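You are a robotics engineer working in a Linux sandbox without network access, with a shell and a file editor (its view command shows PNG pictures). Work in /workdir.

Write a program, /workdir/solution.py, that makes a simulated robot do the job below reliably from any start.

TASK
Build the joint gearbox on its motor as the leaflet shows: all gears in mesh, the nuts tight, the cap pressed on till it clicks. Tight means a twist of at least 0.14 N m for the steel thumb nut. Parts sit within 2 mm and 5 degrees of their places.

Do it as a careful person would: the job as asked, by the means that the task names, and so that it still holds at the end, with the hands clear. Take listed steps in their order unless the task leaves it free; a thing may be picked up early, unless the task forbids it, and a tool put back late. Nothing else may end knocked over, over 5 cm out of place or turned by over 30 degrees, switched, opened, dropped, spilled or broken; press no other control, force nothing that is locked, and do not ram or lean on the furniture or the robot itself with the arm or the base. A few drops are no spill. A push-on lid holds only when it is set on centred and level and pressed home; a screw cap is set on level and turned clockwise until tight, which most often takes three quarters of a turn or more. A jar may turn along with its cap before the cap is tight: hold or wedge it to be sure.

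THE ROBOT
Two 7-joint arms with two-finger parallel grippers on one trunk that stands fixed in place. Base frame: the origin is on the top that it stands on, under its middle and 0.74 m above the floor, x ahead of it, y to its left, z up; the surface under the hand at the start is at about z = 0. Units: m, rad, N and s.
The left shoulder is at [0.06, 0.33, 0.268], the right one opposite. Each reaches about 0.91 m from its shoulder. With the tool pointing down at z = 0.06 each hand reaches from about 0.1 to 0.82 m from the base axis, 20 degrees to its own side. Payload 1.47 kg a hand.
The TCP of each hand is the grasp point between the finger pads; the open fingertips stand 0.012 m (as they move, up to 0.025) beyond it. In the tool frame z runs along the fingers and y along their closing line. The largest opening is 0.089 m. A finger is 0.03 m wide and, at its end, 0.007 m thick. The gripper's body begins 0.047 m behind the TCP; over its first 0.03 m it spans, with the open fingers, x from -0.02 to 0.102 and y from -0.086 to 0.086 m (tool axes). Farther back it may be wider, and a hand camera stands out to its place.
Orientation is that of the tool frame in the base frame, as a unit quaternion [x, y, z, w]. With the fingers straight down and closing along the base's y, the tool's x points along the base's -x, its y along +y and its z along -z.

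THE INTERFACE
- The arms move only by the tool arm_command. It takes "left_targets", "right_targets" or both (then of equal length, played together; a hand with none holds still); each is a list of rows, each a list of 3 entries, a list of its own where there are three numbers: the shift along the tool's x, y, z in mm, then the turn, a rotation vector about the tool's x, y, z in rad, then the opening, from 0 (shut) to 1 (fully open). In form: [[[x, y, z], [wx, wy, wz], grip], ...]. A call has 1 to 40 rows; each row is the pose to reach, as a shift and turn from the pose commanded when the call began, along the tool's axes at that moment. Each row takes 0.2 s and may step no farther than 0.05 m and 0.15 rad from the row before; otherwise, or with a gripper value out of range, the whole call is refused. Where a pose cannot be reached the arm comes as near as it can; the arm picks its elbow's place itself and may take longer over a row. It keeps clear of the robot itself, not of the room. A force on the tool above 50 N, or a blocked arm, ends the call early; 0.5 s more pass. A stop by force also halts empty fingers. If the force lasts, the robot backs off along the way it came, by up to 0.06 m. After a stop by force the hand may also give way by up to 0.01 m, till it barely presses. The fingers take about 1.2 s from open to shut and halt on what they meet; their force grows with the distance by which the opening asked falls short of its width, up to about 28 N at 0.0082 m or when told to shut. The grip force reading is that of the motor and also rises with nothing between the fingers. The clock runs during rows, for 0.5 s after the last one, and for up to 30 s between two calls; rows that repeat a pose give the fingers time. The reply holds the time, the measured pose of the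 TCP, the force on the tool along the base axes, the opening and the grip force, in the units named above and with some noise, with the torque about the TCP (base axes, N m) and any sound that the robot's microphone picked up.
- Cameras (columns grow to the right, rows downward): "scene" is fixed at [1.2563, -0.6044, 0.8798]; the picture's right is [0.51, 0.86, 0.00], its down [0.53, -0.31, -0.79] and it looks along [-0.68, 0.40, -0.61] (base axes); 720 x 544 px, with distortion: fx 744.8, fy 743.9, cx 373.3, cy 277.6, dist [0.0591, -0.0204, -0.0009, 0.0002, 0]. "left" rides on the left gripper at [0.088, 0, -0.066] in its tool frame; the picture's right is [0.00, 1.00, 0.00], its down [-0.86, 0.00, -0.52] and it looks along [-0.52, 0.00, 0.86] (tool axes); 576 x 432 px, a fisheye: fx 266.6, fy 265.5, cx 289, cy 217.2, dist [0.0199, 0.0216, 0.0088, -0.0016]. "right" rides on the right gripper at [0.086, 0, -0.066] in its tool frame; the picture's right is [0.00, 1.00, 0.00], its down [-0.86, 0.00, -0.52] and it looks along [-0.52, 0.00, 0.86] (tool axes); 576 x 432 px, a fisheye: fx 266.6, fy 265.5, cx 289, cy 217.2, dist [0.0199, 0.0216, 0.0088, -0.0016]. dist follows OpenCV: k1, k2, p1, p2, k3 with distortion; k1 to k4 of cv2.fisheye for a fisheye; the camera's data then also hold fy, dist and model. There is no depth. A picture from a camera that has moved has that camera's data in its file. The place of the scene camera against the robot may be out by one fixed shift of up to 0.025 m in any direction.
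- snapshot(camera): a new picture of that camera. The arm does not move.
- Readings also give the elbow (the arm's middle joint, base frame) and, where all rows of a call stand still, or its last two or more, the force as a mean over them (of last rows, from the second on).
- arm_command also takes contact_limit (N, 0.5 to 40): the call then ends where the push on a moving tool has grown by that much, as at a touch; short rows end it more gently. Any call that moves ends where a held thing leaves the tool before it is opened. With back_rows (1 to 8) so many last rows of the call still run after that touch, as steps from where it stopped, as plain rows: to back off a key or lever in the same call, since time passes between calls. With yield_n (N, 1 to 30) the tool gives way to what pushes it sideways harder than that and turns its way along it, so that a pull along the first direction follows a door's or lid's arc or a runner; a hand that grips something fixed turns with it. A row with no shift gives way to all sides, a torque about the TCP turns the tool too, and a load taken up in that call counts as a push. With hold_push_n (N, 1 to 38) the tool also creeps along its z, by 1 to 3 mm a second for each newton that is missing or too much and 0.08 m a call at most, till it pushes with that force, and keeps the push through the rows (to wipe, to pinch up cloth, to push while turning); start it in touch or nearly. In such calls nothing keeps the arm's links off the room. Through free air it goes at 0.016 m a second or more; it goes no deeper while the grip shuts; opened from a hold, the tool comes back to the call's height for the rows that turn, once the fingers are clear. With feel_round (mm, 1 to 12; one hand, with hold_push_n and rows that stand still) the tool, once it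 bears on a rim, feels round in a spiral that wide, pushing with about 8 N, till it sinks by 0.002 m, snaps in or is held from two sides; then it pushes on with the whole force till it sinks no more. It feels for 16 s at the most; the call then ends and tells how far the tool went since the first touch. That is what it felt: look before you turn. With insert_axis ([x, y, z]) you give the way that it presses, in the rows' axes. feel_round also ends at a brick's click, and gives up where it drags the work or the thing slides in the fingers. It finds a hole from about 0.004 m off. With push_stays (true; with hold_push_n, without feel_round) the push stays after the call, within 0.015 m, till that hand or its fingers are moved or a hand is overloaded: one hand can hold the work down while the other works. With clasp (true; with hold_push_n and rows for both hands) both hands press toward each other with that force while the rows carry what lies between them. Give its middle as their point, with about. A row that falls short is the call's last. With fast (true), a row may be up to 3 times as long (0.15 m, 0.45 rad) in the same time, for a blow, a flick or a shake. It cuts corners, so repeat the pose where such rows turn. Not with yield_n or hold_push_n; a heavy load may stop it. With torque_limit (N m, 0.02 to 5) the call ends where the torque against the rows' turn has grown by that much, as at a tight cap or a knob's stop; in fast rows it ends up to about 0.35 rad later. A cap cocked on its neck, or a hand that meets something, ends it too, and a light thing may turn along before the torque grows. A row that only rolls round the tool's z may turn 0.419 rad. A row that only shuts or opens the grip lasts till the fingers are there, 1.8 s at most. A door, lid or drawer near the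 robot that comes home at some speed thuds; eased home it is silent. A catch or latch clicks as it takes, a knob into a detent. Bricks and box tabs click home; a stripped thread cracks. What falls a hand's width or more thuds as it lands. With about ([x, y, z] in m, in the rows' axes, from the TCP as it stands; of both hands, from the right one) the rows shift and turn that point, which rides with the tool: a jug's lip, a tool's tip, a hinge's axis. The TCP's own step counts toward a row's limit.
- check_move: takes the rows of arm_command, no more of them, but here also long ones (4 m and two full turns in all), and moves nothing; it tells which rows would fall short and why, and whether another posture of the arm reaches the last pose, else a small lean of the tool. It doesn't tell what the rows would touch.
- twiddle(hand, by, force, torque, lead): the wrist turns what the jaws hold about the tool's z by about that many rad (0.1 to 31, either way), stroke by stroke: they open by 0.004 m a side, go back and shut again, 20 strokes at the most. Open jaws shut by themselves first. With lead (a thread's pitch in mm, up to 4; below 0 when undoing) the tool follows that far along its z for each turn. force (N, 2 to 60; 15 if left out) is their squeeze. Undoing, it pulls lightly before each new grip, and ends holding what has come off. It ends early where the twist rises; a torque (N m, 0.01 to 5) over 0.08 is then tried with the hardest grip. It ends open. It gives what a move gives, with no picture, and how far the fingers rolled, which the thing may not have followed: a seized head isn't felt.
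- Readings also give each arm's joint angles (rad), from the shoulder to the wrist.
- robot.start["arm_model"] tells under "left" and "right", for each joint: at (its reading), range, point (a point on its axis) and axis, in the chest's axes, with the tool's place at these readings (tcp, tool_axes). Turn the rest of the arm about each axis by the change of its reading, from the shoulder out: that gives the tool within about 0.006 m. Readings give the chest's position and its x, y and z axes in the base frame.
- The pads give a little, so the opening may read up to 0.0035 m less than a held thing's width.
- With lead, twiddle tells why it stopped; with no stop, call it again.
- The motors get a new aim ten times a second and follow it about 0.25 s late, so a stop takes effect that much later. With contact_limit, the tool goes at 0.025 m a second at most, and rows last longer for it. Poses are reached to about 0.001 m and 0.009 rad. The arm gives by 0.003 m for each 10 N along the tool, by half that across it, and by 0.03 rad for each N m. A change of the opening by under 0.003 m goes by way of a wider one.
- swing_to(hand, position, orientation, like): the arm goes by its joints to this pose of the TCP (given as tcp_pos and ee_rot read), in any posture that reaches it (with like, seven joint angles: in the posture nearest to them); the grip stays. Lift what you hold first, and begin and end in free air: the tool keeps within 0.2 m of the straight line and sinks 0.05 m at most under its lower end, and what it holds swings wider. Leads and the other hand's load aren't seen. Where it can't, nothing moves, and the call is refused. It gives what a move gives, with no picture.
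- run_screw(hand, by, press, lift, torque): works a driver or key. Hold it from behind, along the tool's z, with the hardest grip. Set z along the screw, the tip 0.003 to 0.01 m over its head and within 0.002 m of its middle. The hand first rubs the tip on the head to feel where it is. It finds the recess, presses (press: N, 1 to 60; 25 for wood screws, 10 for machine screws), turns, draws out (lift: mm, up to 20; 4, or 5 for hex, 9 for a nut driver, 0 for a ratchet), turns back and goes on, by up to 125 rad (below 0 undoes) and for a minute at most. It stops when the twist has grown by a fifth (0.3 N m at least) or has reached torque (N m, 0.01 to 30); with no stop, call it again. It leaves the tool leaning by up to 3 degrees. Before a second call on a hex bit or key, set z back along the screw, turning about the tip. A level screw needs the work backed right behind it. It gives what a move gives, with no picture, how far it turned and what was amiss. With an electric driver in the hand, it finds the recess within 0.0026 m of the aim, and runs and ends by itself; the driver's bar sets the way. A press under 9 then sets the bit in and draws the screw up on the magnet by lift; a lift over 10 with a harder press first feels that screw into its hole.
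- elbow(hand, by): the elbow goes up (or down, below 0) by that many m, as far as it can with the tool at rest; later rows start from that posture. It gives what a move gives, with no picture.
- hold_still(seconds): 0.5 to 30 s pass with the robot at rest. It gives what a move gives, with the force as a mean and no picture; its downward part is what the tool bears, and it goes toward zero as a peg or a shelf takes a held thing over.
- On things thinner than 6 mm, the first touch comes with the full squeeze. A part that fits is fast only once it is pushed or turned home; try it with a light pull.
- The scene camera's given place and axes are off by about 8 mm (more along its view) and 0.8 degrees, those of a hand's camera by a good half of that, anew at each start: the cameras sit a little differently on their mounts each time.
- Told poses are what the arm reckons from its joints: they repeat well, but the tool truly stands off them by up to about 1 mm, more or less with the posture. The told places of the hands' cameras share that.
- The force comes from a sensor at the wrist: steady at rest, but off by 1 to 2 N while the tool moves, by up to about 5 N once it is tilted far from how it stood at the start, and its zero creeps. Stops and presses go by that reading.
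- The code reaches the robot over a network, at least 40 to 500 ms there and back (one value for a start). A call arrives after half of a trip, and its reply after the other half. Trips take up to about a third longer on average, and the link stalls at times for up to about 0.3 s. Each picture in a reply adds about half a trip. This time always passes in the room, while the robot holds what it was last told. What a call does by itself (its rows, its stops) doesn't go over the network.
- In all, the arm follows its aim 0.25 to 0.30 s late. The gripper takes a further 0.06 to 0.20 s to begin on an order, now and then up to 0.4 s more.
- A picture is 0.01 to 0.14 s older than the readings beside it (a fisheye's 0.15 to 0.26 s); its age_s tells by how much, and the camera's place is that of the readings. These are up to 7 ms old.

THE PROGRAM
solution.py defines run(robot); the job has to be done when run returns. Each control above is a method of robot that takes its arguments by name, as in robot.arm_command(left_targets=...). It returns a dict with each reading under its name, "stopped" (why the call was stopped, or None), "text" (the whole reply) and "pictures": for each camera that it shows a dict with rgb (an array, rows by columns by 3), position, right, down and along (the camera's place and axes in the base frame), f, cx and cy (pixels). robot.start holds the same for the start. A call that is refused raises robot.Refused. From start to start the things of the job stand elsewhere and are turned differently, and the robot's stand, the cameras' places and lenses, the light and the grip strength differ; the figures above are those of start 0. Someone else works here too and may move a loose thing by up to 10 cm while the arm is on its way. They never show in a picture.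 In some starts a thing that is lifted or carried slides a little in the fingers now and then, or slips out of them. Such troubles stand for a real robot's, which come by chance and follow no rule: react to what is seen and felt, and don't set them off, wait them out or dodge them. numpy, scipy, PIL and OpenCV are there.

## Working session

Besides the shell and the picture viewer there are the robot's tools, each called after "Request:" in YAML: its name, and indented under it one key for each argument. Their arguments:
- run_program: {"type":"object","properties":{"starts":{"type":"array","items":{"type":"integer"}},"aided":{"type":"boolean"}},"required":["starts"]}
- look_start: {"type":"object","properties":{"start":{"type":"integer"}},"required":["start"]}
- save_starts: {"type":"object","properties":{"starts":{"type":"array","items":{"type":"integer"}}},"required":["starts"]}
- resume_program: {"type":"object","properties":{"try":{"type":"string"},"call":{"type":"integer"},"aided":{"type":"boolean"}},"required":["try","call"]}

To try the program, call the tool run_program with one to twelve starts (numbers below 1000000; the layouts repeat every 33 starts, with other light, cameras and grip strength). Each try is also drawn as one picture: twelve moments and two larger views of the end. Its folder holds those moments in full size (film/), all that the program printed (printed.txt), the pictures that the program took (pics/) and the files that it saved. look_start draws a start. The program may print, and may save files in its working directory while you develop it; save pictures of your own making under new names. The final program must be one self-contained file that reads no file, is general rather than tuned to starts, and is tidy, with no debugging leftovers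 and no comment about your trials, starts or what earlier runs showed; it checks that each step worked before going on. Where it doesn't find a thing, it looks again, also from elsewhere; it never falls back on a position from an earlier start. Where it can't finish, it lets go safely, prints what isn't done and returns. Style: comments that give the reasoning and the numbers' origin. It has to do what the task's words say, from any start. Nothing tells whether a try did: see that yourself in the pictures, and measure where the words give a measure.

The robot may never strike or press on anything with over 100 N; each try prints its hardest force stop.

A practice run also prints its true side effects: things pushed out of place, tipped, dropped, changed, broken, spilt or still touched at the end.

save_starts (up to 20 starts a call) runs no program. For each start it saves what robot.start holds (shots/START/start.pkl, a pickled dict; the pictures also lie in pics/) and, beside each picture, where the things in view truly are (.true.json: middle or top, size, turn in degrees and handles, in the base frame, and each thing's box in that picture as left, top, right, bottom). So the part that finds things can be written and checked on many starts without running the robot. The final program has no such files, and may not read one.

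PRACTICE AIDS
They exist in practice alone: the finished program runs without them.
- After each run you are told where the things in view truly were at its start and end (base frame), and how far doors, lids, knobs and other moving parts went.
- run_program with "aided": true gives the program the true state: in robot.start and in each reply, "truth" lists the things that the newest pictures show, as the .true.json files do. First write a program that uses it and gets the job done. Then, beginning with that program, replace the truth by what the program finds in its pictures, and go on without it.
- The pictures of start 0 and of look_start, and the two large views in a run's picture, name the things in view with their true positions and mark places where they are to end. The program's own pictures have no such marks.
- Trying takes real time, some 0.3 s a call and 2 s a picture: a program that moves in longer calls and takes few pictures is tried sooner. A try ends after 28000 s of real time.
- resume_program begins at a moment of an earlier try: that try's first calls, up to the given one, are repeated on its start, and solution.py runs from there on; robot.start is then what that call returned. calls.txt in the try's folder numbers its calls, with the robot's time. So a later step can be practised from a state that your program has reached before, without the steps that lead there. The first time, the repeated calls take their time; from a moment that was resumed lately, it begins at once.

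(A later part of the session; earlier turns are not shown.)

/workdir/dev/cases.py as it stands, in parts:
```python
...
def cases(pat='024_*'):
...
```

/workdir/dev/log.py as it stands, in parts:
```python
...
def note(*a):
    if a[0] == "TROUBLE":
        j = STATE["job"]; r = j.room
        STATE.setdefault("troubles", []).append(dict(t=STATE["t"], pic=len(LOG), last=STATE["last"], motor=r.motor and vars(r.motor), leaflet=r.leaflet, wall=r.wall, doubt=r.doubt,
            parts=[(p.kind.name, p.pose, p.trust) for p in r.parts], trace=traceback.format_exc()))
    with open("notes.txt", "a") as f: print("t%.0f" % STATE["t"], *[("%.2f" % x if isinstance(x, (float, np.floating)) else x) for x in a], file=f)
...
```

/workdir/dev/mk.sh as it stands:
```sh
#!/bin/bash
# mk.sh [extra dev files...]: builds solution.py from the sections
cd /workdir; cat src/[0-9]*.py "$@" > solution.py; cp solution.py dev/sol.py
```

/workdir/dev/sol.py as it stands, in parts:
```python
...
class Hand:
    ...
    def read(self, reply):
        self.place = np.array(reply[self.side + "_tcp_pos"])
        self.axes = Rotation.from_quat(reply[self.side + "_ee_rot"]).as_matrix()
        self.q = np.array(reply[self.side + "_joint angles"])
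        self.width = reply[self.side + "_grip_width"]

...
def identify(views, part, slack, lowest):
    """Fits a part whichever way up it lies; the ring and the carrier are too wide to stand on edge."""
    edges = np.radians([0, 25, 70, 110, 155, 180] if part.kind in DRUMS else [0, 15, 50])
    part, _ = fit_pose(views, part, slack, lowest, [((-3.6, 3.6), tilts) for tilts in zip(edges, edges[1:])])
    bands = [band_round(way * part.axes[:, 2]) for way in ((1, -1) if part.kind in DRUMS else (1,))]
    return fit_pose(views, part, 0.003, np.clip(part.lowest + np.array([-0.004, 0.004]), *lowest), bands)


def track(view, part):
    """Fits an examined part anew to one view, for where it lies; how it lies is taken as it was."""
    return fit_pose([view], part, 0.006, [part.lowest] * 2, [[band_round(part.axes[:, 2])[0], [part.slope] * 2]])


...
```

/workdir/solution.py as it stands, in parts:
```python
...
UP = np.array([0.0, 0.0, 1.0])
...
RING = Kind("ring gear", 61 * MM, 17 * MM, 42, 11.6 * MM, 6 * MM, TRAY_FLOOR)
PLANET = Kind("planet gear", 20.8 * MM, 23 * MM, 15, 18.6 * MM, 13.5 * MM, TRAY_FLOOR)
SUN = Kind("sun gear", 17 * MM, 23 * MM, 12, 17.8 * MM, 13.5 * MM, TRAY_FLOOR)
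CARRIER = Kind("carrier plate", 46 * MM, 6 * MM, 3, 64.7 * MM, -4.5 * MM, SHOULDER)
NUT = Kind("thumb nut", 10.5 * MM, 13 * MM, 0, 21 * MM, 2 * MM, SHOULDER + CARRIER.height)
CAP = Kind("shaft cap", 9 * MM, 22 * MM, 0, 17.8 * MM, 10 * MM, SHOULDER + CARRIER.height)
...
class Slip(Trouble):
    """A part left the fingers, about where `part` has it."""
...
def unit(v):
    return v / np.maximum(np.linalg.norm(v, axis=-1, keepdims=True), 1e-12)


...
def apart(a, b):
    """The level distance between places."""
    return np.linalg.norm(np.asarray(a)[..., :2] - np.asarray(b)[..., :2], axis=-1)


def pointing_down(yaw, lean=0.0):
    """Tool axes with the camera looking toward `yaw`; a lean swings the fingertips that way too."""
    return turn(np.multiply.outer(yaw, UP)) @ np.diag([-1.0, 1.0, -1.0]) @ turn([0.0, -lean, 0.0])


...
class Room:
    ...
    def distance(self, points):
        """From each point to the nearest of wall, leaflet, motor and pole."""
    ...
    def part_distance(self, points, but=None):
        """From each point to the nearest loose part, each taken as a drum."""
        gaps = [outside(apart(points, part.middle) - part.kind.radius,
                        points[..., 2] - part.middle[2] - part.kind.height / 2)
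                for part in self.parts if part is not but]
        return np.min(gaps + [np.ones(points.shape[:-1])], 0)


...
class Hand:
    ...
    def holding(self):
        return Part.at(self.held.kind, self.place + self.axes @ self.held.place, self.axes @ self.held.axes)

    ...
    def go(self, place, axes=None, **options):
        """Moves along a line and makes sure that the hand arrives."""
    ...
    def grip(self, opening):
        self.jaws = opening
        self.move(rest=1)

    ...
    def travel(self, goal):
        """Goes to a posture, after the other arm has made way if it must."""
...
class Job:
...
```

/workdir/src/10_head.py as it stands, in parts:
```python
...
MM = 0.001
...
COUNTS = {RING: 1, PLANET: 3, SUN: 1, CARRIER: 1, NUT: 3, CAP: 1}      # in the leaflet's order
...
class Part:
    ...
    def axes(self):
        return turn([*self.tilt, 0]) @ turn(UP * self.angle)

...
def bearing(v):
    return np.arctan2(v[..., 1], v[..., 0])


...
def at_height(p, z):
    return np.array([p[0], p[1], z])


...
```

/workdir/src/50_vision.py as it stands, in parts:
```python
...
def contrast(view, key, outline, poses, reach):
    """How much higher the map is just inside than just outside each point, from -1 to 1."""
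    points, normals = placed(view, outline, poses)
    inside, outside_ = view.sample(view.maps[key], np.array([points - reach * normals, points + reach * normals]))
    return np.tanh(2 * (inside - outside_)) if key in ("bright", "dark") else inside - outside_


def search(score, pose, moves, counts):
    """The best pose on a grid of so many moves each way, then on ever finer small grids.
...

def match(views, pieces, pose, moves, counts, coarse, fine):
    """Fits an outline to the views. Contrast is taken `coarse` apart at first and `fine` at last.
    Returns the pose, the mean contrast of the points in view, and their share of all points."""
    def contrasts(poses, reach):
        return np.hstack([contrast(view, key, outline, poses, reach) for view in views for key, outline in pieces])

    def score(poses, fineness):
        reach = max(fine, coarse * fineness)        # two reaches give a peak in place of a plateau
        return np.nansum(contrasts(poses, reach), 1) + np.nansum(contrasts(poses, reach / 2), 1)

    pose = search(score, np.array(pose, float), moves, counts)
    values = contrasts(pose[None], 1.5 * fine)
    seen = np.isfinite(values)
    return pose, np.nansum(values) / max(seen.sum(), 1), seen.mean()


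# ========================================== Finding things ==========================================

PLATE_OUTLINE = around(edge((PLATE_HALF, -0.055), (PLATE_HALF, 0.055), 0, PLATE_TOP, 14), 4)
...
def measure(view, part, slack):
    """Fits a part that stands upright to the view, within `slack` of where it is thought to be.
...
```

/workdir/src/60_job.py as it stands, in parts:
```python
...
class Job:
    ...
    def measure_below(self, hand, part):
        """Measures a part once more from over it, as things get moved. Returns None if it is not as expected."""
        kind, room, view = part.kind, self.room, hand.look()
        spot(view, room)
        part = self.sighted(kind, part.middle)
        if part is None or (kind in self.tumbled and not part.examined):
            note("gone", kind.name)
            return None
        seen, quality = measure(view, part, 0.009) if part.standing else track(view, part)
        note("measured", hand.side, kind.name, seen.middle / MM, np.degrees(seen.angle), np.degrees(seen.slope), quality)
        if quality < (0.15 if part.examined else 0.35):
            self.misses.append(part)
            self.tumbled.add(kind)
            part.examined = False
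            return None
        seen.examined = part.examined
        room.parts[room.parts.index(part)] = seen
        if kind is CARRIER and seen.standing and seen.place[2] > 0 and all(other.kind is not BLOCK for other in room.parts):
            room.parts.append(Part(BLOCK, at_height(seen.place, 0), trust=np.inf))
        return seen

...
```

```bash
cd /workdir; python - <<'EOF'
import re
p='src/50_vision.py'; s=open(p).read()
old=s[s.index("def match(views"):s.index("# ========================================== Finding things")]
new='''def match(views, pieces, pose, moves, counts, coarse, fine):
    """Fits an outline to the views. Contrast is taken `coarse` apart at first and `fine` at last.
    Returns the pose, the mean contrast of the points in view, and their share of all points. A piece
    that the light shows reversed counts for nothing in that mean."""
    def contrasts(poses, reach):
        return [contrast(view, key, outline, poses, reach) for view in views for key, outline in pieces]

    def score(poses, fineness):
        reach = max(fine, coarse * fineness)        # two reaches give a peak in place of a plateau
        return np.nansum(np.hstack(contrasts(poses, reach) + contrasts(poses, reach / 2)), 1)

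    pose = search(score, np.array(pose, float), moves, counts)
    values = contrasts(pose[None], 1.5 * fine)
    seen = np.isfinite(np.hstack(values))
    return pose, sum(max(np.nansum(piece), 0) for piece in values) / max(seen.sum(), 1), seen.mean()


'''
s=s.replace(old,new); open(p,'w').write(s)
p='src/60_job.py'; s=open(p).read()
s=s.replace("quality < (0.15 if part.examined else 0.35)","quality < (0.15 if part.examined else 0.3)"); open(p,'w').write(s)
EOF
dev/mk.sh; cd dev; OMP_NUM_THREADS=1 python cases.py; cat > r2.py <<'EOF'
from cases import *
if __name__=='__main__':
    C=pickle.load(open('/tmp/cases.pkl','rb')); ims=[]; rng=np.random.default_rng(int(sys.argv[1]))
    for c in C:
        kind=[k for k in COUNTS if k==c['kind']][0]
        res=[]
        def f(p,q,t0):
            a=p.axes[:,2]; return '%s tilt %3.0f az %4.0f low %.1f q %.2f %.1fs'%(np.round((p.middle-c['c'])/MM,1),np.degrees(np.arccos(a[2])),np.degrees(bearing(a)),p.lowest/MM,q,time.time()-t0)+(' BAD' if abs(np.degrees(np.arccos(a[2]))-c['tilt'])>12 else '')
        V=c['views']
        t0=time.time(); p,q=identify(V,Part(kind,at_height(c['c']+rng.uniform(-.008,.008,3),0)),.014,(-.001,.016)); res.append(f(p,q,t0))
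        t0=time.time(); p2,q=measure(V[0],p,.009) if p.standing else track(V[0],p); res.append(('M ' if p.standing else 'T ')+f(p2,q,t0))
        res.append('plain %.2f'%measure(V[0],Part(kind,at_height(c['c'],0)),.009)[1])
        res.append('empty %.2f'%identify(V,Part(kind,at_height(c['c']+[.05,0,0],0)),.014,(-.001,.016))[1])
        print(c['run'][4:],kind.name[:6],len(c['views']),'true',c['tilt'],'|',' | '.join(res),flush=True)
EOF
OMP_NUM_THREADS=1 python r2.py 0
```

```text
024_start0 thumb nut 180 4
024_start0 shaft cap 180 4
024_start0 thumb nut 45 4
024_start0 thumb nut 90 4
024_start1 thumb nut 180 3
024_start1 thumb nut 90 4
024_start3 thumb nut 90 4
024_start3 shaft cap 90 2
024_start3 thumb nut 90 4
024_start9 planet gear 180 4
024_start9 thumb nut 90 4
024_start9 shaft cap 90 4
start0 planet 4 true 0 | [ 0.6 -1.1 -0.7] tilt   1 az  164 low -0.4 q 0.80 2.0s | M [ 0.6 -1.5 -0.5] tilt   0 az    0 low 0.0 q 0.55 0.1s | plain 0.55 | empty -0.42
start0 sun ge 4 true 0 | [-0.1  0.  -0.3] tilt   3 az -176 low -0.5 q 0.67 1.7s | M [ 0.   0.2 -0.5] tilt   0 az    0 low -0.0 q 0.47 0.1s | plain 0.47 | empty -0.58
start0 thumb  4 true 180 | [ 0.8 -0.3 -0.5] tilt 180 az  131 low -0.0 q 0.76 2.0s | T [ 1.  -0.2 -0.5] tilt 180 az  -41 low -0.0 q 0.79 0.1s | plain 0.61 | empty -0.08
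start0 shaft  4 true 180 | [ 0.9 -0.1 -0.1] tilt 177 az   59 low -0.5 q 1.00 1.1s | T [ 0.9  0.  -0.1] tilt 177 az   50 low -0.5 q 1.02 0.0s | plain 0.92 | empty -0.34
start0 planet 4 true 0 | [ 0.3 -0.9 -0.9] tilt   1 az  152 low -0.7 q 0.81 1.6s | M [ 0.  -1.1 -0.5] tilt   0 az    0 low -0.0 q 0.56 0.1s | plain 0.56 | empty -0.44
start0 thumb  4 true 45 | [ 0.7  1.1 -0.1] tilt  46 az  -26 low -0.1 q 0.52 2.0s | T [ 0.7  2.7 -0.1] tilt  46 az  -11 low -0.1 q 0.33 0.1s | plain 0.27 | empty -0.00
start0 planet 4 true 0 | [ 0.4 -0.5 -0.7] tilt   1 az  -84 low -0.6 q 0.79 1.6s | M [ 0.2 -0.4 -0.5] tilt   0 az    0 low -0.0 q 0.56 0.1s | plain 0.56 | empty -0.33
start0 thumb  4 true 90 | [ 1.4  0.3 -0.2] tilt  86 az   86 low -0.5 q 0.39 2.0s | T [ 1.5 -0.2 -0.2] tilt  86 az   84 low -0.5 q 0.42 0.1s | plain 0.25 | empty -0.01
start1 sun ge 4 true 0 | [-0.4  0.5  0.1] tilt   0 az  -17 low 0.5 q 0.74 1.7s | M [-0.2  0.5 -0.5] tilt   0 az    0 low 0.0 q 0.44 0.1s | plain 0.44 | empty -0.43
start1 thumb  3 true 180 | [-0.1 -0.  -0.5] tilt 179 az  -34 low -0.1 q 0.75 1.6s | T [-0.1  0.2 -0.5] tilt 179 az  130 low -0.1 q 0.76 0.1s | plain 0.58 | empty 0.02
start1 planet 4 true 0 | [-0.2  0.2 -0.4] tilt   1 az  -26 low -0.2 q 0.78 1.7s | M [ 0.2  0.  -0.5] tilt   0 az    0 low -0.0 q 0.44 0.1s | plain 0.45 | empty -0.37
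start1 planet 4 true 0 | [ 0.1 -0.1 -0.2] tilt   1 az  154 low 0.0 q 0.82 1.6s | M [ 0.3 -0.4 -0.5] tilt   0 az    0 low 0.0 q 0.49 0.1s | plain 0.49 | empty -0.46
start1 thumb  4 true 90 | [ 0.1  0.1 -0.1] tilt  87 az  132 low -0.4 q 0.42 2.0s | T [ 0.4  0.2 -0.1] tilt  87 az  127 low -0.4 q 0.43 0.1s | plain 0.19 | empty -0.11
start3 planet 2 true 0 | [ 0.5 -0.3 -0.3] tilt   2 az  112 low -0.4 q 0.75 0.9s | M [ 0.3 -0.5 -0.5] tilt   0 az    0 low 0.0 q 0.51 0.1s | plain 0.51 | empty -0.04
start3 sun ge 4 true 0 | [-0.4 -0.6  0.1] tilt   2 az  109 low 0.1 q 0.83 1.6s | M [-0.5 -0.5 -0.5] tilt   0 az    0 low 0.0 q 0.55 0.1s | plain 0.55 | empty -0.49
start3 thumb  4 true 90 | [ 0.7 -0.4  0.6] tilt  90 az  173 low 0.3 q 0.36 2.1s | T [0.1 0.5 0.6] tilt  90 az -179 low 0.3 q 0.36 0.1s | plain 0.38 | empty -0.15
start3 shaft  2 true 90 | [ 0.5  0.4 -0.2] tilt  95 az -177 low -1.0 q 0.87 0.6s | T [ 1.   0.3 -0.2] tilt  95 az -178 low -1.0 q 0.94 0.0s | plain 0.83 | empty -0.36
start3 planet 4 true 0 | [-0.1  0.4 -0.4] tilt   0 az -140 low 0.0 q 0.75 1.6s | M [-0.   0.1 -0.5] tilt   0 az    0 low 0.0 q 0.60 0.1s | plain 0.60 | empty -0.40
start3 thumb  4 true 90 | [0.1 0.  0.3] tilt  90 az  -44 low -0.0 q 0.40 2.0s | T [0.1 0.2 0.3] tilt  90 az  -41 low -0.0 q 0.40 0.1s | plain 0.25 | empty -0.28
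start9 planet 4 true 180 | [ 0.8  0.3 -0.6] tilt 178 az    7 low -0.4 q 0.83 1.6s | T [ 1.1  0.8 -0.6] tilt 178 az   -9 low -0.4 q 0.78 0.0s | plain 0.28 | empty -0.49
start9 sun ge 4 true 0 | [-0.5  0.4 -0.5] tilt   0 az  135 low -0.0 q 0.82 1.6s | M [-0.6  0.1 -0.5] tilt   0 az    0 low 0.0 q 0.51 0.1s | plain 0.51 | empty -0.56
start9 thumb  4 true 90 | [-0.6  0.3  0. ] tilt  90 az  -68 low -0.3 q 0.38 2.1s | T [0.1 0.6 0. ] tilt  90 az  -65 low -0.3 q 0.42 0.1s | plain 0.24 | empty -0.14
start9 shaft  4 true 90 | [ 0.5  0.2 -0.8] tilt  91 az  152 low -1.0 q 0.90 1.1s | T [ 0.4 -0.2 -0.8] tilt  91 az  152 low -1.0 q 0.86 0.0s | plain 0.44 | empty -0.58
start9 planet 4 true 0 | [-0.5 -0.1 -0.1] tilt   0 az  -33 low 0.3 q 0.75 1.7s | M [ 0.2  0.4 -0.5] tilt nan az    0 low 0.0 q 0.56 0.1s | plain 0.56 | empty -0.50
start9 thumb  4 true 0 | [ 0.3  0.  -0.9] tilt   1 az -148 low -0.5 q 0.86 2.0s | M [ 0.1 -0.1 -0.5] tilt   0 az    0 low 0.0 q 0.93 0.0s | plain 0.93 | empty -0.18
start9 planet 4 true 0 | [-0.   0.7 -0.1] tilt   1 az -128 low 0.0 q 0.79 1.6s | M [ 0.3  0.9 -0.5] tilt   0 az    0 low -0.0 q 0.57 0.1s | plain 0.57 | empty -0.31
start9 thumb  4 true 0 | [ 0.2  0.5 -1. ] tilt   1 az -120 low -0.6 q 0.84 2.1s | M [-0.   0.5 -0.5] tilt   0 az    0 low 0.0 q 0.96 0.0s | plain 0.96 | empty -0.15/workdir/dev/r2.py:8: RuntimeWarning: invalid value encountered in arccos
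  a=p.axes[:,2]; return '%s tilt %3.0f az %4.0f low %.1f q %.2f %.1fs'%(np.round((p.middle-c['c'])/MM,1),np.degrees(np.arccos(a[2])),np.degrees(bearing(a)),p.lowest/MM,q,time.time()-t0)+(' BAD' if abs(np.degrees(np.arccos(a[2]))-c['tilt'])>12 else '')
```

```bash
cd /workdir; cat > dev/x2.py <<'EOF'

# ---- experiment: drop parts on purpose ----
PLAN = @PLAN@
def truth_of(job, kind, tag):
    hand = job.hands[0]
    o = job.robot.r.snapshot(camera="scene")
    key = {RING: "ring", PLANET: "planet", SUN: "sun", CARRIER: "carrier", NUT: "nut", CAP: "cap"}[kind]
    note("   TRUTH", tag, [((np.array(t["centre"]) / MM).round(1).tolist(), t["tilt"]) for t in o.get("truth") or [] if key in t["name"] and "block" not in t["name"]], "motor", job.room.motor.middle / MM)
_near = Job.bring_near
def near(self, hand, reach):
    if "rng" not in STATE:
        STATE["rng"] = np.random.default_rng(int(abs(self.robot.start["left_tcp_pos"][0]) * 1e4) + @SEED@); STATE["dropped"] = set()
    rng, kind, room = STATE["rng"], hand.held.kind, self.room
    _near(self, hand, reach)
    key = len(self.built)
    if key in STATE["dropped"]: return
    STATE["dropped"].add(key)
    how = rng.choice(PLAN.get(kind.name.split()[0], [""]))
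    if how == "": return
    if how == "motor":
        start = hand.place.copy(); hand.travel(reach.posture)
        hand.go(hand.place + unit(at_height(start - hand.place, 0)) * rng.uniform(0.003, 0.075))
    if how == "topple":
        grid = np.array(list(itertools.product(np.arange(-0.3, 0.31, 0.03), repeat=2)))
        spots = room.motor.middle + np.c_[grid, np.zeros(len(grid))]
        free = np.minimum(room.distance(spots + UP * 0.01), room.part_distance(spots)) - 0.02
        worth = np.minimum(free, 0.05) * 10 - apart(spots, hand.place) + rng.uniform(0, .2, len(spots))
        spots = spots[np.argsort(-worth)[:6]]
        axes = np.tile(pointing_down(np.arange(8) * np.pi / 4, -1.05), (6, 1, 1))
        reach = hand.reach(np.repeat(spots, 8, 0) + UP * rng.uniform(0.035, 0.07) - axes @ hand.held.place, axes, 0.05, extra=rng.uniform(0, 1, 48))
        if reach is None: return
        hand.travel(reach.posture); hand.go(reach.place, reach.axes)
    part, hand.held = hand.holding(), None
    hand.grip(hand.width + 0.012); hand.grip(0.0)
    note("INJECT", how, kind.name, part.place / MM); truth_of(self, kind, "")
    raise Slip(part)
Job.bring_near = near
EOF
cat > dev/inj.sh <<'EOF'
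#!/bin/bash
# inj.sh PLAN SEED
cd /workdir; sed "s/@PLAN@/$1/; s/@SEED@/$2/" dev/x2.py > /tmp/x2.py; dev/mk.sh dev/log.py /tmp/x2.py; python -c "import ast;ast.parse(open('solution.py').read())"
EOF
chmod +x dev/inj.sh; dev/inj.sh "dict(planet=['','','topple'],thumb=['topple'],shaft=['topple'])" 0
```

```text
(no output)
```

Request:
run_program:
  starts: [0,3,9,1]
  aided: true

```text
start 0: the program ran to its end; ended at 2026 s after 902 calls; force stops 0; side effects: none; picture: runs/025_start0/film.png
truly, at the start (base frame, m): ring gear middle [0.192, 0.06, 0.009], turned 19.0 degrees; planet gear middle [0.207, -0.22, 0.012], turned -96.0 degrees; planet gear middle [0.275, -0.174, 0.012], turned 0.0 degrees; planet gear middle [0.5, -0.108, 0.012], turned -27.0 degrees; sun gear middle [0.376, -0.124, 0.012], turned -125.0 degrees; carrier plate middle [0.594, 0.153, 0.017], turned 5.0 degrees; steel thumb nut middle [0.739, -0.086, 0.007], turned 159.0 degrees; steel thumb nut middle [0.682, -0.043, 0.007], turned -137.0 degrees; steel thumb nut middle [0.612, -0.093, 0.007], turned 81.0 degrees; shaft cap middle [0.574, -0.02, 0.011], turned -105.0 degrees; joint motor middle [0.43, 0.03, 0.047], turned 0.0 degrees; gearbox leaflet middle [0.432, 0.339, 0.133], turned -5.0 degrees; round wooden block middle [0.595, 0.146, 0.007], turned -97.0 degrees
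truly, at the end (base frame, m): ring gear middle [0.43, 0.03, 0.061], turned -163.0 degrees; planet gear middle [0.43, 0.064, 0.064], turned 76.0 degrees; planet gear middle [0.401, 0.013, 0.064], turned 5.0 degrees; planet gear middle [0.459, 0.013, 0.064], turned 6.0 degrees; sun gear middle [0.43, 0.029, 0.064], turned -73.0 degrees; carrier plate middle [0.429, 0.036, 0.079], turned 0.0 degrees; steel thumb nut middle [0.401, 0.013, 0.088], turned 93.0 degrees; steel thumb nut middle [0.459, 0.013, 0.088], turned -145.0 degrees; steel thumb nut middle [0.43, 0.063, 0.088], turned 49.0 degrees; shaft cap middle [0.601, -0.112, 0.009], turned -155.0 degrees; joint motor middle [0.43, 0.03, 0.047], turned 0.0 degrees; round wooden block middle [0.595, 0.146, 0.007], turned -97.0 degrees; gearbox leaflet middle [0.432, 0.339, 0.133], turned -5.0 degrees
Trying again: the thumb nut slipped out of the fingers
Trying again: the thumb nut slipped out of the fingers
Trying again: the thumb nut slipped out of the fingers
Trying again: the shaft cap slipped out of the fingers
Trying again: what the fingers closed on was not as wide as a shaft cap
Trying again: what the fingers closed on was not as wide as a shaft cap
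Trying again: what the fingers closed on was not as wide as a shaft cap
Trying again: what the fingers closed on was not as wide as a shaft cap
Trying again: what the fingers closed on was not as wide as a shaft cap
Trying again: what the fingers closed on was not as wide as a shaft cap
Trying again: what the fingers closed on was not as wide as a shaft cap
Trying again: what the fingers closed on was not as wide as a shaft cap
Trying again: what the fingers closed on was not as wide as a shaft cap
Trying again: what the fingers closed on was not as wide as a shaft cap
Trying again: what the fingers closed on was not as wide as a shaft cap
Stopped, as what the fingers closed on was not as wide as a shaft cap. Not fitted: shaft cap.

start 3: the program ran to its end; ended at 4929 s after 2595 calls; force stops 0; side effects: none; picture: runs/025_start3/film.png
truly, at the start (base frame, m): ring gear middle [0.294, 0.308, 0.009], turned -179.0 degrees; planet gear middle [0.152, 0.423, 0.012], turned 110.0 degrees; planet gear middle [0.234, -0.018, 0.012], turned -50.0 degrees; planet gear middle [0.101, 0.228, 0.012], turned -77.0 degrees; sun gear middle [0.23, 0.495, 0.012], turned 21.0 degrees; carrier plate middle [0.324, -0.081, 0.017], turned -92.0 degrees; steel thumb nut middle [0.208, -0.277, 0.007], turned 49.0 degrees; steel thumb nut middle [0.055, -0.087, 0.007], turned 73.0 degrees; steel thumb nut middle [0.08, 0.111, 0.007], turned -64.0 degrees; shaft cap middle [0.412, 0.1, 0.011], turned -82.0 degrees; gearbox leaflet middle [0.576, 0.041, 0.133], turned -97.0 degrees; joint motor middle [0.28, 0.12, 0.047], turned -90.0 degrees; round wooden block middle [0.317, -0.08, 0.007], turned 166.0 degrees
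truly, at the end (base frame, m): ring gear middle [0.28, 0.119, 0.061], turned -62.0 degrees; planet gear middle [0.313, 0.119, 0.064], turned -103.0 degrees; planet gear middle [0.263, 0.09, 0.064], turned -31.0 degrees; planet gear middle [0.263, 0.149, 0.064], turned -7.0 degrees; sun gear middle [0.28, 0.119, 0.064], turned -110.0 degrees; carrier plate middle [0.276, 0.126, 0.079], turned 30.0 degrees; steel thumb nut middle [0.263, 0.149, 0.088], turned 58.0 degrees; steel thumb nut middle [0.313, 0.119, 0.088], turned -119.0 degrees; steel thumb nut middle [0.263, 0.09, 0.088], turned -4.0 degrees; shaft cap middle [0.28, 0.119, 0.093], turned -93.0 degrees; joint motor middle [0.28, 0.119, 0.047], turned -90.0 degrees; round wooden block middle [0.317, -0.08, 0.007], turned 166.0 degrees; gearbox leaflet middle [0.576, 0.041, 0.133], turned -97.0 degrees
Trying again: the ring gear slipped out of the fingers
Trying again: the planet gear slipped out of the fingers
Trying again: the planet gear slipped out of the fingers
Trying again: the thumb nut slipped out of the fingers
Trying again: the thumb nut slipped out of the fingers
Trying again: the thumb nut could not be stood upright within reach
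Trying again: the thumb nut slipped out of the fingers
Trying again: the thumb nut slipped out of the fingers
Trying again: the thumb nut could not be stood upright within reach
Trying again: the thumb nut could not be stood upright within reach
Trying again: the thumb nut slipped out of the fingers
Trying again: the thumb nut slipped out of the fingers
Trying again: the shaft cap slipped out of the fingers
Trying again: the shaft cap slipped out of the fingers
The gearbox is built.

start 9: the program ran to its end; ended at 2210 s after 1103 calls; force stops 0; side effects: none; picture: runs/025_start9/film.png
truly, at the start (base frame, m): ring gear middle [0.353, 0.038, 0.009], turned 180.0 degrees; planet gear middle [0.312, -0.179, 0.012], turned 139.0 degrees; planet gear middle [0.615, -0.126, 0.012], turned 87.0 degrees; planet gear middle [0.174, 0.029, 0.012], turned 16.0 degrees; sun gear middle [0.447, -0.129, 0.012], turned 70.0 degrees; carrier plate middle [0.746, 0.074, 0.017], turned 46.0 degrees; steel thumb nut middle [0.671, -0.116, 0.007], turned -43.0 degrees; steel thumb nut middle [0.766, -0.07, 0.007], turned -178.0 degrees; steel thumb nut middle [0.553, -0.111, 0.007], turned 40.0 degrees; shaft cap middle [0.714, -0.183, 0.011], turned -88.0 degrees; joint motor middle [0.53, 0.03, 0.047], turned 0.0 degrees; gearbox leaflet middle [0.603, 0.273, 0.133], turned 2.0 degrees
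truly, at the end (base frame, m): ring gear middle [0.529, 0.03, 0.061], turned 45.0 degrees; planet gear middle [0.559, 0.013, 0.064], turned 179.0 degrees; planet gear middle [0.529, 0.064, 0.064], turned -108.0 degrees; planet gear middle [0.501, 0.013, 0.064], turned 56.0 degrees; sun gear middle [0.53, 0.03, 0.064], turned 70.0 degrees; carrier plate middle [0.529, 0.037, 0.079], turned 0.0 degrees; steel thumb nut middle [0.53, 0.064, 0.088], turned -53.0 degrees; steel thumb nut middle [0.559, 0.013, 0.088], turned 118.0 degrees; steel thumb nut middle [0.501, 0.013, 0.088], turned 46.0 degrees; shaft cap middle [0.53, 0.03, 0.093], turned -138.0 degrees; joint motor middle [0.53, 0.03, 0.047], turned 0.0 degrees; gearbox leaflet middle [0.603, 0.273, 0.133], turned 2.0 degrees; round wooden block middle [0.751, 0.069, 0.007], turned -56.0 degrees
Trying again: the planet gear slipped out of the fingers
Trying again: what the fingers closed on was not as wide as a sun gear
Trying again: the thumb nut slipped out of the fingers
Trying again: the thumb nut slipped out of the fingers
Trying again: the thumb nut slipped out of the fingers
Trying again: the shaft cap slipped out of the fingers
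The gearbox is built.

start 1: the program ran to its end; ended at 2013 s after 893 calls; force stops 0; side effects: none; picture: runs/025_start1/film.png
truly, at the start (base frame, m): ring gear middle [0.287, 0.022, 0.009], turned 106.0 degrees; planet gear middle [0.233, -0.257, 0.012], turned -44.0 degrees; planet gear middle [0.145, 0.088, 0.012], turned -152.0 degrees; planet gear middle [0.191, -0.103, 0.012], turned 171.0 degrees; sun gear middle [0.075, 0.061, 0.012], turned -65.0 degrees; carrier plate middle [0.506, -0.254, 0.017], turned -43.0 degrees; steel thumb nut middle [0.366, -0.383, 0.007], turned -52.0 degrees; steel thumb nut middle [0.681, -0.297, 0.007], turned -32.0 degrees; steel thumb nut middle [0.599, -0.28, 0.007], turned -23.0 degrees; shaft cap middle [0.497, -0.446, 0.011], turned -72.0 degrees; gearbox leaflet middle [0.59, 0.064, 0.133], turned -48.0 degrees; joint motor middle [0.396, -0.141, 0.047], turned -45.0 degrees; round wooden block middle [0.502, -0.259, 0.007], turned -145.0 degrees
truly, at the end (base frame, m): ring gear middle [0.396, -0.142, 0.061], turned -129.0 degrees; planet gear middle [0.404, -0.174, 0.064], turned 87.0 degrees; planet gear middle [0.42, -0.118, 0.064], turned 159.0 degrees; planet gear middle [0.363, -0.133, 0.064], turned -151.0 degrees; sun gear middle [0.396, -0.141, 0.064], turned 140.0 degrees; carrier plate middle [0.401, -0.136, 0.079], turned -45.0 degrees; steel thumb nut middle [0.405, -0.174, 0.088], turned -49.0 degrees; steel thumb nut middle [0.363, -0.133, 0.088], turned -1.0 degrees; steel thumb nut middle [0.42, -0.117, 0.088], turned -42.0 degrees; shaft cap middle [0.396, -0.141, 0.093], turned -45.0 degrees; joint motor middle [0.396, -0.141, 0.047], turned -45.0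 degrees; round wooden block middle [0.502, -0.259, 0.007], turned -145.0 degrees; gearbox leaflet middle [0.59, 0.064, 0.133], turned -48.0 degrees
Trying again: the planet gear slipped out of the fingers
Trying again: the planet gear slipped out of the fingers
Trying again: what the fingers closed on was not as wide as a thumb nut
Trying again: the thumb nut slipped out of the fingers
Trying again: the thumb nut slipped out of the fingers
Trying again: the thumb nut slipped out of the fingers
Trying again: the shaft cap slipped out of the fingers
The gearbox is built.
```

```bash
cd /workdir; for s in 0 9 1; do echo == $s; grep -E "INJECT|TRUTH|examined|stray|put down|TROUBLE|style [1-9]|TILTED|no grasp|gone|END" runs/025_start$s/notes.txt | cut -c1-190 | head -60; done
```

```text
== 0
t433 INJECT topple thumb nut [ 641.  -120.4   63.4]
t433    TRUTH  [([739.0, -86.0, 7.0], 0), ([682.0, -43.0, 7.0], 0), ([645.0, -124.0, 7.0], 0)] motor [430.9  29.4   0. ]
t433 TROUBLE the thumb nut slipped out of the fingers
t477 stray thumb nut 0.00
t501 examined 4 thumb nut [681.8 -42.7   6.2] slope 0.52 az -165.83 low -0.38 0.44
t753 examined 4 thumb nut [740.  -85.5   6.2] slope 2.00 az -138.96 low -0.50 0.69
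t762 style 1 right 35.00
t786 put down thumb nut [ 489.6 -180.5    6.5] lean -0.36 slope 0.21 low -0.02 high 1.98
t810 examined 4 thumb nut [ 489.8 -180.     6. ] slope 0.56 az -88.03 low -0.58 0.86
t846 INJECT topple thumb nut [ 401.2 -121.1   59.8]
t846    TRUTH  [([397.0, -118.0, 7.0], 0), ([459.0, 13.0, 88.0], 0), ([645.0, -124.0, 7.0], 0)] motor [430.9  29.4   0. ]
t846 TROUBLE the thumb nut slipped out of the fingers
t890 stray thumb nut [390.  -92.3  52.6] slope 24.45 az -149.03 low 44.10 0.12
t912 examined 4 thumb nut [ 645.3 -123.4    6.3] slope 1.61 az 145.09 low -0.33 0.87
t1161 examined 4 thumb nut [ 397.4 -118.2    6. ] slope 0.88 az -28.47 low -0.55 0.85
t1191 INJECT topple thumb nut [ 340.8 -210.6   68.8]
t1191    TRUTH  [([367.0, -185.0, 7.0], 180), ([459.0, 13.0, 88.0], 0)] motor [430.9  29.4   0. ]
t1191 TROUBLE the thumb nut slipped out of the fingers
t1200    TILTED 109 steel thumb nut [0.367, -0.185, 0.007] 180
t1235 stray thumb nut [417.1 -99.8  81.2] slope 22.29 az -134.38 low 72.86 0.04
t1253 examined 4 thumb nut [ 367.5 -185.     6.6] slope 178.55 az -13.02 low -0.14 0.72
t1285 put down thumb nut [ 459.9 -151.2   19. ] lean 0.63 slope 85.10 low 8.62 high 2.25
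t1292    TILTED 120 steel thumb nut [0.461, -0.15, 0.01] 90
t1308 examined 4 thumb nut [ 461.8 -149.2   10.2] slope 83.86 az 90.04 low -0.17 0.38
t1312 style 4 right 34.60
t1331 put down thumb nut [ 459.8 -150.6   10. ] lean 0.63 slope 47.60 low 1.07 high 2.75
t1354 examined 4 thumb nut [ 460.3 -159.3    6. ] slope 0.44 az -164.70 low -0.60 0.86
t1595 INJECT topple shaft cap [581.2  -0.5  55. ]
t1595    TRUTH  [([601.0, -112.0, 9.0], 90)] motor [430.9  29.4   0. ]
t1595 TROUBLE the shaft cap slipped out of the fingers
t1606    TILTED 138 shaft cap [0.601, -0.112, 0.009] 90
t1636 stray shaft cap [545.3 -84.1  57.2] slope 60.48 az 144.09 low 44.06 0.17
t1638 style 4 right 31.80
t1648 TROUBLE what the fingers closed on was not as wide as a shaft cap
t1672 stray shaft cap [544.3 -83.9  57.3] slope 59.66 az 144.13 low 44.09 0.16
t1675 style 4 right 31.80
t1684 TROUBLE what the fingers closed on was not as wide as a shaft cap
t1708 stray shaft cap [543.3 -83.7  57.7] slope 60.90 az 142.64 low 44.61 0.17
t1712 style 4 right 31.80
t1720 TROUBLE what the fingers closed on was not as wide as a shaft cap
t1744 stray shaft cap [545.3 -84.   57.3] slope 60.00 az 143.61 low 44.05 0.17
t1748 style 4 right 31.80
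t1759 TROUBLE what the fingers closed on was not as wide as a shaft cap
t1784 stray shaft cap [545.2 -83.9  57.4] slope 60.28 az 143.85 low 44.18 0.17
t1787 style 4 right 31.80
t1796 TROUBLE what the fingers closed on was not as wide as a shaft cap
t1820 stray shaft cap [545.1 -84.2  57.5] slope 59.95 az 144.09 low 44.26 0.17
t1823 style 4 right 31.80
t1832 TROUBLE what the fingers closed on was not as wide as a shaft cap
t1856 stray shaft cap [544.  -84.1  57.4] slope 60.03 az 143.60 low 44.24 0.17
t1860 style 4 right 31.80
t1869 TROUBLE what the fingers closed on was not as wide as a shaft cap
t1893 stray shaft cap [544.2 -84.4  57.2] slope 60.76 az 143.92 low 44.04 0.17
t1896 style 4 right 31.80
t1905 TROUBLE what the fingers closed on was not as wide as a shaft cap
t1930 stray shaft cap [545.5 -84.6  57.3] slope 60.80 az 142.94 low 44.16 0.17
t1933 style 4 right 31.80
t1942 TROUBLE what the fingers closed on was not as wide as a shaft cap
t1966 stray shaft cap [545.  -84.2  57.4] slope 60.69 az 143.97 low 44.21 0.17
t1970 style 4 right 31.80
== 9
t206 INJECT topple planet gear [ 590.2 -180.1   60.8]
t206    TRUTH  [([559.0, 13.0, 64.0], 0), ([587.0, -111.0, 12.0], 180), ([174.0, 29.0, 12.0], 0)] motor [529.9  30.1   0. ]
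t206 TROUBLE the planet gear slipped out of the fingers
t218    TILTED 31 planet gear [0.587, -0.111, 0.012] 180
t249 stray planet gear [591.  -92.5  62.8] slope 115.12 az 78.24 low 44.21 -0.16
t269 examined 4 planet gear [173.8  29.2  11.7] slope 0.05 az 174.55 low 0.13 0.70
t338 examined 4 planet gear [ 587.6 -111.2   12.4] slope 188.97 az 2.71 low -0.39 0.36
t382 put down planet gear [ 500.7 -270.    22.7] lean 0.63 slope 80.75 low 0.85 high 2.86
t423 examined 4 planet gear [ 467.  -266.8   11.2] slope 179.34 az 153.48 low -0.41 0.81
t452 put down planet gear [ 500.2 -270.6   21.8] lean 0.63 slope 84.08 low 0.43 high 2.43
t493 examined 4 planet gear [ 522.3 -299.7   11.1] slope 181.39 az 168.56 low -0.65 0.80
t522 put down planet gear [ 500.8 -269.5   21.5] lean 0.63 slope 85.80 low 0.43 high 2.44
t564 examined 4 planet gear [ 503.1 -302.3   11.4] slope 181.67 az 134.45 low -0.36 0.79
t593 put down planet gear [ 500.8 -269.9   21.2] lean 0.63 slope 86.89 low 0.31 high 2.34
t601    TILTED 80 planet gear [0.539, -0.293, 0.014] 133
t635 examined 4 planet gear [ 538.4 -292.    14.4] slope 132.08 az 161.97 low -0.99 0.59
t639 style 7 right 54.60
t668 put down planet gear [320.2  29.1  24.1] lean -1.03 slope 109.87 low 4.79 high 6.78
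t679    TILTED 89 planet gear [0.319, 0.03, 0.02] 90
t694 examined 4 planet gear [319.7  29.8  20.4] slope 89.28 az 52.45 low -0.03 0.50
t700 style 1 left 54.60
t725 put down planet gear [319.7 -30.1  21.4] lean -0.92 slope 0.08 low 9.90 high 2.51
t748 examined 4 planet gear [314.4 -35.3  11.8] slope 0.21 az 56.20 low 0.24 0.77
t806 TROUBLE what the fingers closed on was not as wide as a sun gear
t817 gone sun gear
t863 style 1 left 34.00
t895 put down carrier plate [320.4 -29.5   7.5] lean -0.35 slope 0.21 low 4.30 high 2.22
t971 INJECT topple thumb nut [680.3 -60.   42.9]
t971    TRUTH  [([729.0, -77.0, 7.0], 0), ([766.0, -70.0, 7.0], 0), ([553.0, -111.0, 7.0], 0)] motor [529.9  30.1   0. ]
t971 TROUBLE the thumb nut slipped out of the fingers
t1015 stray thumb nut [651.9 -62.8  74. ] slope 74.41 az 125.04 low 63.71 0.02
t1040 examined 4 thumb nut [ 552.5 -110.8    6.2] slope 0.93 az 6.28 low -0.44 0.63
t1267 examined 4 thumb nut [729.4 -76.9   5.8] slope 1.54 az -127.82 low -0.89 0.90
t1296 INJECT topple thumb nut [800.3   0.4  60.4]
t1296    TRUTH  [([778.0, -18.0, 7.0], 180), ([766.0, -70.0, 7.0], 0), ([501.0, 13.0, 88.0], 0)] motor [529.9  30.1   0. ]
t1296 TROUBLE the thumb nut slipped out of the fingers
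t1309    TILTED 145 steel thumb nut [0.778, -0.018, 0.007] 180
t1319 stray thumb nut 0.00
t1339 examined 4 thumb nut [766.2 -70.4   5.7] slope 1.43 az -170.03 low -0.99 0.70
t1343 style 1 right 35.00
t1365 put down thumb nut [ 470.7 -149.7    6.7] lean -0.35 slope 0.05 low 0.19 high 2.20
t1386 examined 4 thumb nut [ 470.8 -148.8    6.2] slope 0.35 az -156.87 low -0.35 0.83
t1620 examined 3 thumb nut [779.2 -17.7   6.1] slope 176.70 az 69.73 low -0.96 0.35
t1653 put down thumb nut [ 470.7 -150.4   18.5] lean 0.63 slope 88.23 low 8.16 high 1.85
t1660    TILTED 169 steel thumb nut [0.471, -0.153, 0.01] 90
t1674 examined 4 thumb nut [ 471.2 -152.2   10.4] slope 86.86 az -175.20 low 0.01 0.39
t1707 put down thumb nut [350.1 -30.4  10.9] lean 0.49 slope 0.23 low 4.42 high 2.44
t1727 examined 4 thumb nut [349.8 -31.8   6.1] slope 0.94 az -133.84 low -0.52 0.84
t1752 INJECT topple thumb nut [350.1  59.6  37. ]
t1752    TRUTH  [([350.0, 66.0, 7.0], 0), ([559.0, 13.0, 88.0], 0), ([501.0, 13.0, 88.0], 0)] motor [529.9  30.1   0. ]
t1752 TROUBLE the thumb nut slipped out of the fingers
t1793 stray thumb nut [408.5  23.9  90.6] slope 69.02 az 46.46 low 80.44 0.04
t1813 examined 4 thumb nut [350.   66.3   5.9] slope 0.39 az 150.43 low -0.63 0.86
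t2051 INJECT topple shaft cap [ 620.3 -119.8   67.1]
t2051    TRUTH  [([633.0, -133.0, 9.0], 90)] motor [529.9  30.1   0. ]
t2051 TROUBLE the shaft cap slipped out of the fingers
t2062    TILTED 199 shaft cap [0.633, -0.133, 0.009] 90
t2092 stray shaft cap [564.9 -78.5  85.6] slope 49.48 az 135.01 low 71.69 0.02
t2114 examined 4 shaft cap [ 632.7 -132.1    7.9] slope 89.97 az -52.50 low -1.00 0.53
t2118 style 1 right 31.80
== 1
t169 INJECT topple planet gear [335.5   8.6  66. ]
t169    TRUTH  [([233.0, -257.0, 12.0], 0), ([408.0, 85.0, 12.0], 0), ([191.0, -103.0, 12.0], 0)] motor [ 395.9 -141.4    0. ]
t169 TROUBLE the planet gear slipped out of the fingers
t215 stray planet gear 0.00
t238 examined 4 planet gear [ 191.1 -103.7   12.1] slope 0.47 az -85.22 low 0.40 0.60
t318 examined 4 planet gear [ 232.9 -256.6   11.7] slope 1.07 az -36.44 low -0.16 0.61
t404 examined 4 planet gear [408.5  85.5  11.9] slope 4.08 az -141.30 low -0.99 0.65
t435 INJECT topple planet gear [366.3  38.1  43.3]
t435    TRUTH  [([405.0, -174.0, 63.0], 0), ([380.0, 51.0, 12.0], 0), ([363.0, -132.0, 64.0], 0)] motor [ 395.9 -141.4    0. ]
t435 TROUBLE the planet gear slipped out of the fingers
t487 stray planet gear [352.9 -18.1  98.7] slope 128.65 az -74.00 low 82.58 -0.23
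t513 examined 4 planet gear [380.1  50.9  11.7] slope 0.55 az 90.73 low 0.01 0.68
t574 style 1 right 31.80
t597 put down sun gear [202.1  91.   11.6] lean -0.35 slope 0.20 low 0.04 high 1.98
t712 TROUBLE what the fingers closed on was not as wide as a thumb nut
t724 gone thumb nut
t752 INJECT topple thumb nut [ 606.2 -262.2   37. ]
t752    TRUTH  [([366.0, -383.0, 7.0], 0), ([681.0, -297.0, 7.0], 0), ([608.0, -258.0, 7.0], 0)] motor [ 395.9 -141.4    0. ]
t752 TROUBLE the thumb nut slipped out of the fingers
t795 stray thumb nut [ 516.3 -242.1   89.2] slope 66.90 az 95.19 low 79.17 0.05
t817 examined 4 thumb nut [ 607.6 -258.1    6. ] slope 0.62 az 142.66 low -0.61 0.90
t1057 examined 4 thumb nut [ 680.6 -296.5    6. ] slope 0.63 az 111.62 low -0.55 0.90
t1090 INJECT topple thumb nut [ 636.2 -291.4   35.5]
t1090    TRUTH  [([366.0, -383.0, 7.0], 0), ([626.0, -290.0, 10.0], 90), ([420.0, -117.0, 88.0], 0)] motor [ 395.9 -141.4    0. ]
t1090 TROUBLE the thumb nut slipped out of the fingers
t1103    TILTED 113 steel thumb nut [0.626, -0.29, 0.01] 90
t1134 stray thumb nut 0.00
t1158 examined 4 thumb nut [ 365.8 -383.     6. ] slope 1.04 az -165.11 low -0.64 0.90
t1396 examined 4 thumb nut [ 625.4 -290.    10. ] slope 87.81 az 162.57 low -0.34 0.44
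t1402 style 2 right 34.60
t1426 put down thumb nut [ 610.4 -309.3   10.6] lean 0.63 slope 11.82 low 2.93 high 1.74
t1449 examined 4 thumb nut [ 608.3 -306.7    6.1] slope 0.85 az 30.02 low -0.49 0.89
t1479 INJECT topple thumb nut [ 605.9 -321.2   49.1]
t1479    TRUTH  [([405.0, -174.0, 88.0], 0), ([601.0, -313.0, 10.0], 90), ([420.0, -118.0, 88.0], 0)] motor [ 395.9 -141.4    0. ]
t1479 TROUBLE the thumb nut slipped out of the fingers
t1519 stray thumb nut 0.00
t1540 examined 4 thumb nut [ 600.6 -312.5   10.1] slope 89.60 az 140.00 low -0.25 0.43
t1546 style 2 right 34.60
t1571 put down thumb nut [ 567.6 -351.8   10.8] lean 0.63 slope 13.36 low 3.01 high 1.84
t1593 examined 4 thumb nut [ 567.3 -349.2    6. ] slope 0.05 az 159.66 low -0.54 0.88
t1846 INJECT topple shaft cap [ 576.6 -321.3   36.1]
t1846    TRUTH  [([484.0, -375.0, 9.0], 90)] motor [ 395.9 -141.4    0. ]
t1846 TROUBLE the shaft cap slipped out of the fingers
t1859    TILTED 165 shaft cap [0.484, -0.375, 0.009] 90
t1889 stray shaft cap 0.00
t1912 examined 4 shaft cap [ 484.3 -375.2    7.9] slope 90.01 az 32.25 low -1.00 0.81
t1945 put down shaft cap [ 504.2 -373.4   13.7] lean 0.54 slope 0.13 low 2.71 high 1.75
t1968 examined 4 shaft cap [ 505.8 -373.    10. ] slope 0.05 az 179.73 low -0.99 0.78
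t2013 END built 10 real 2813 s pics 183
```

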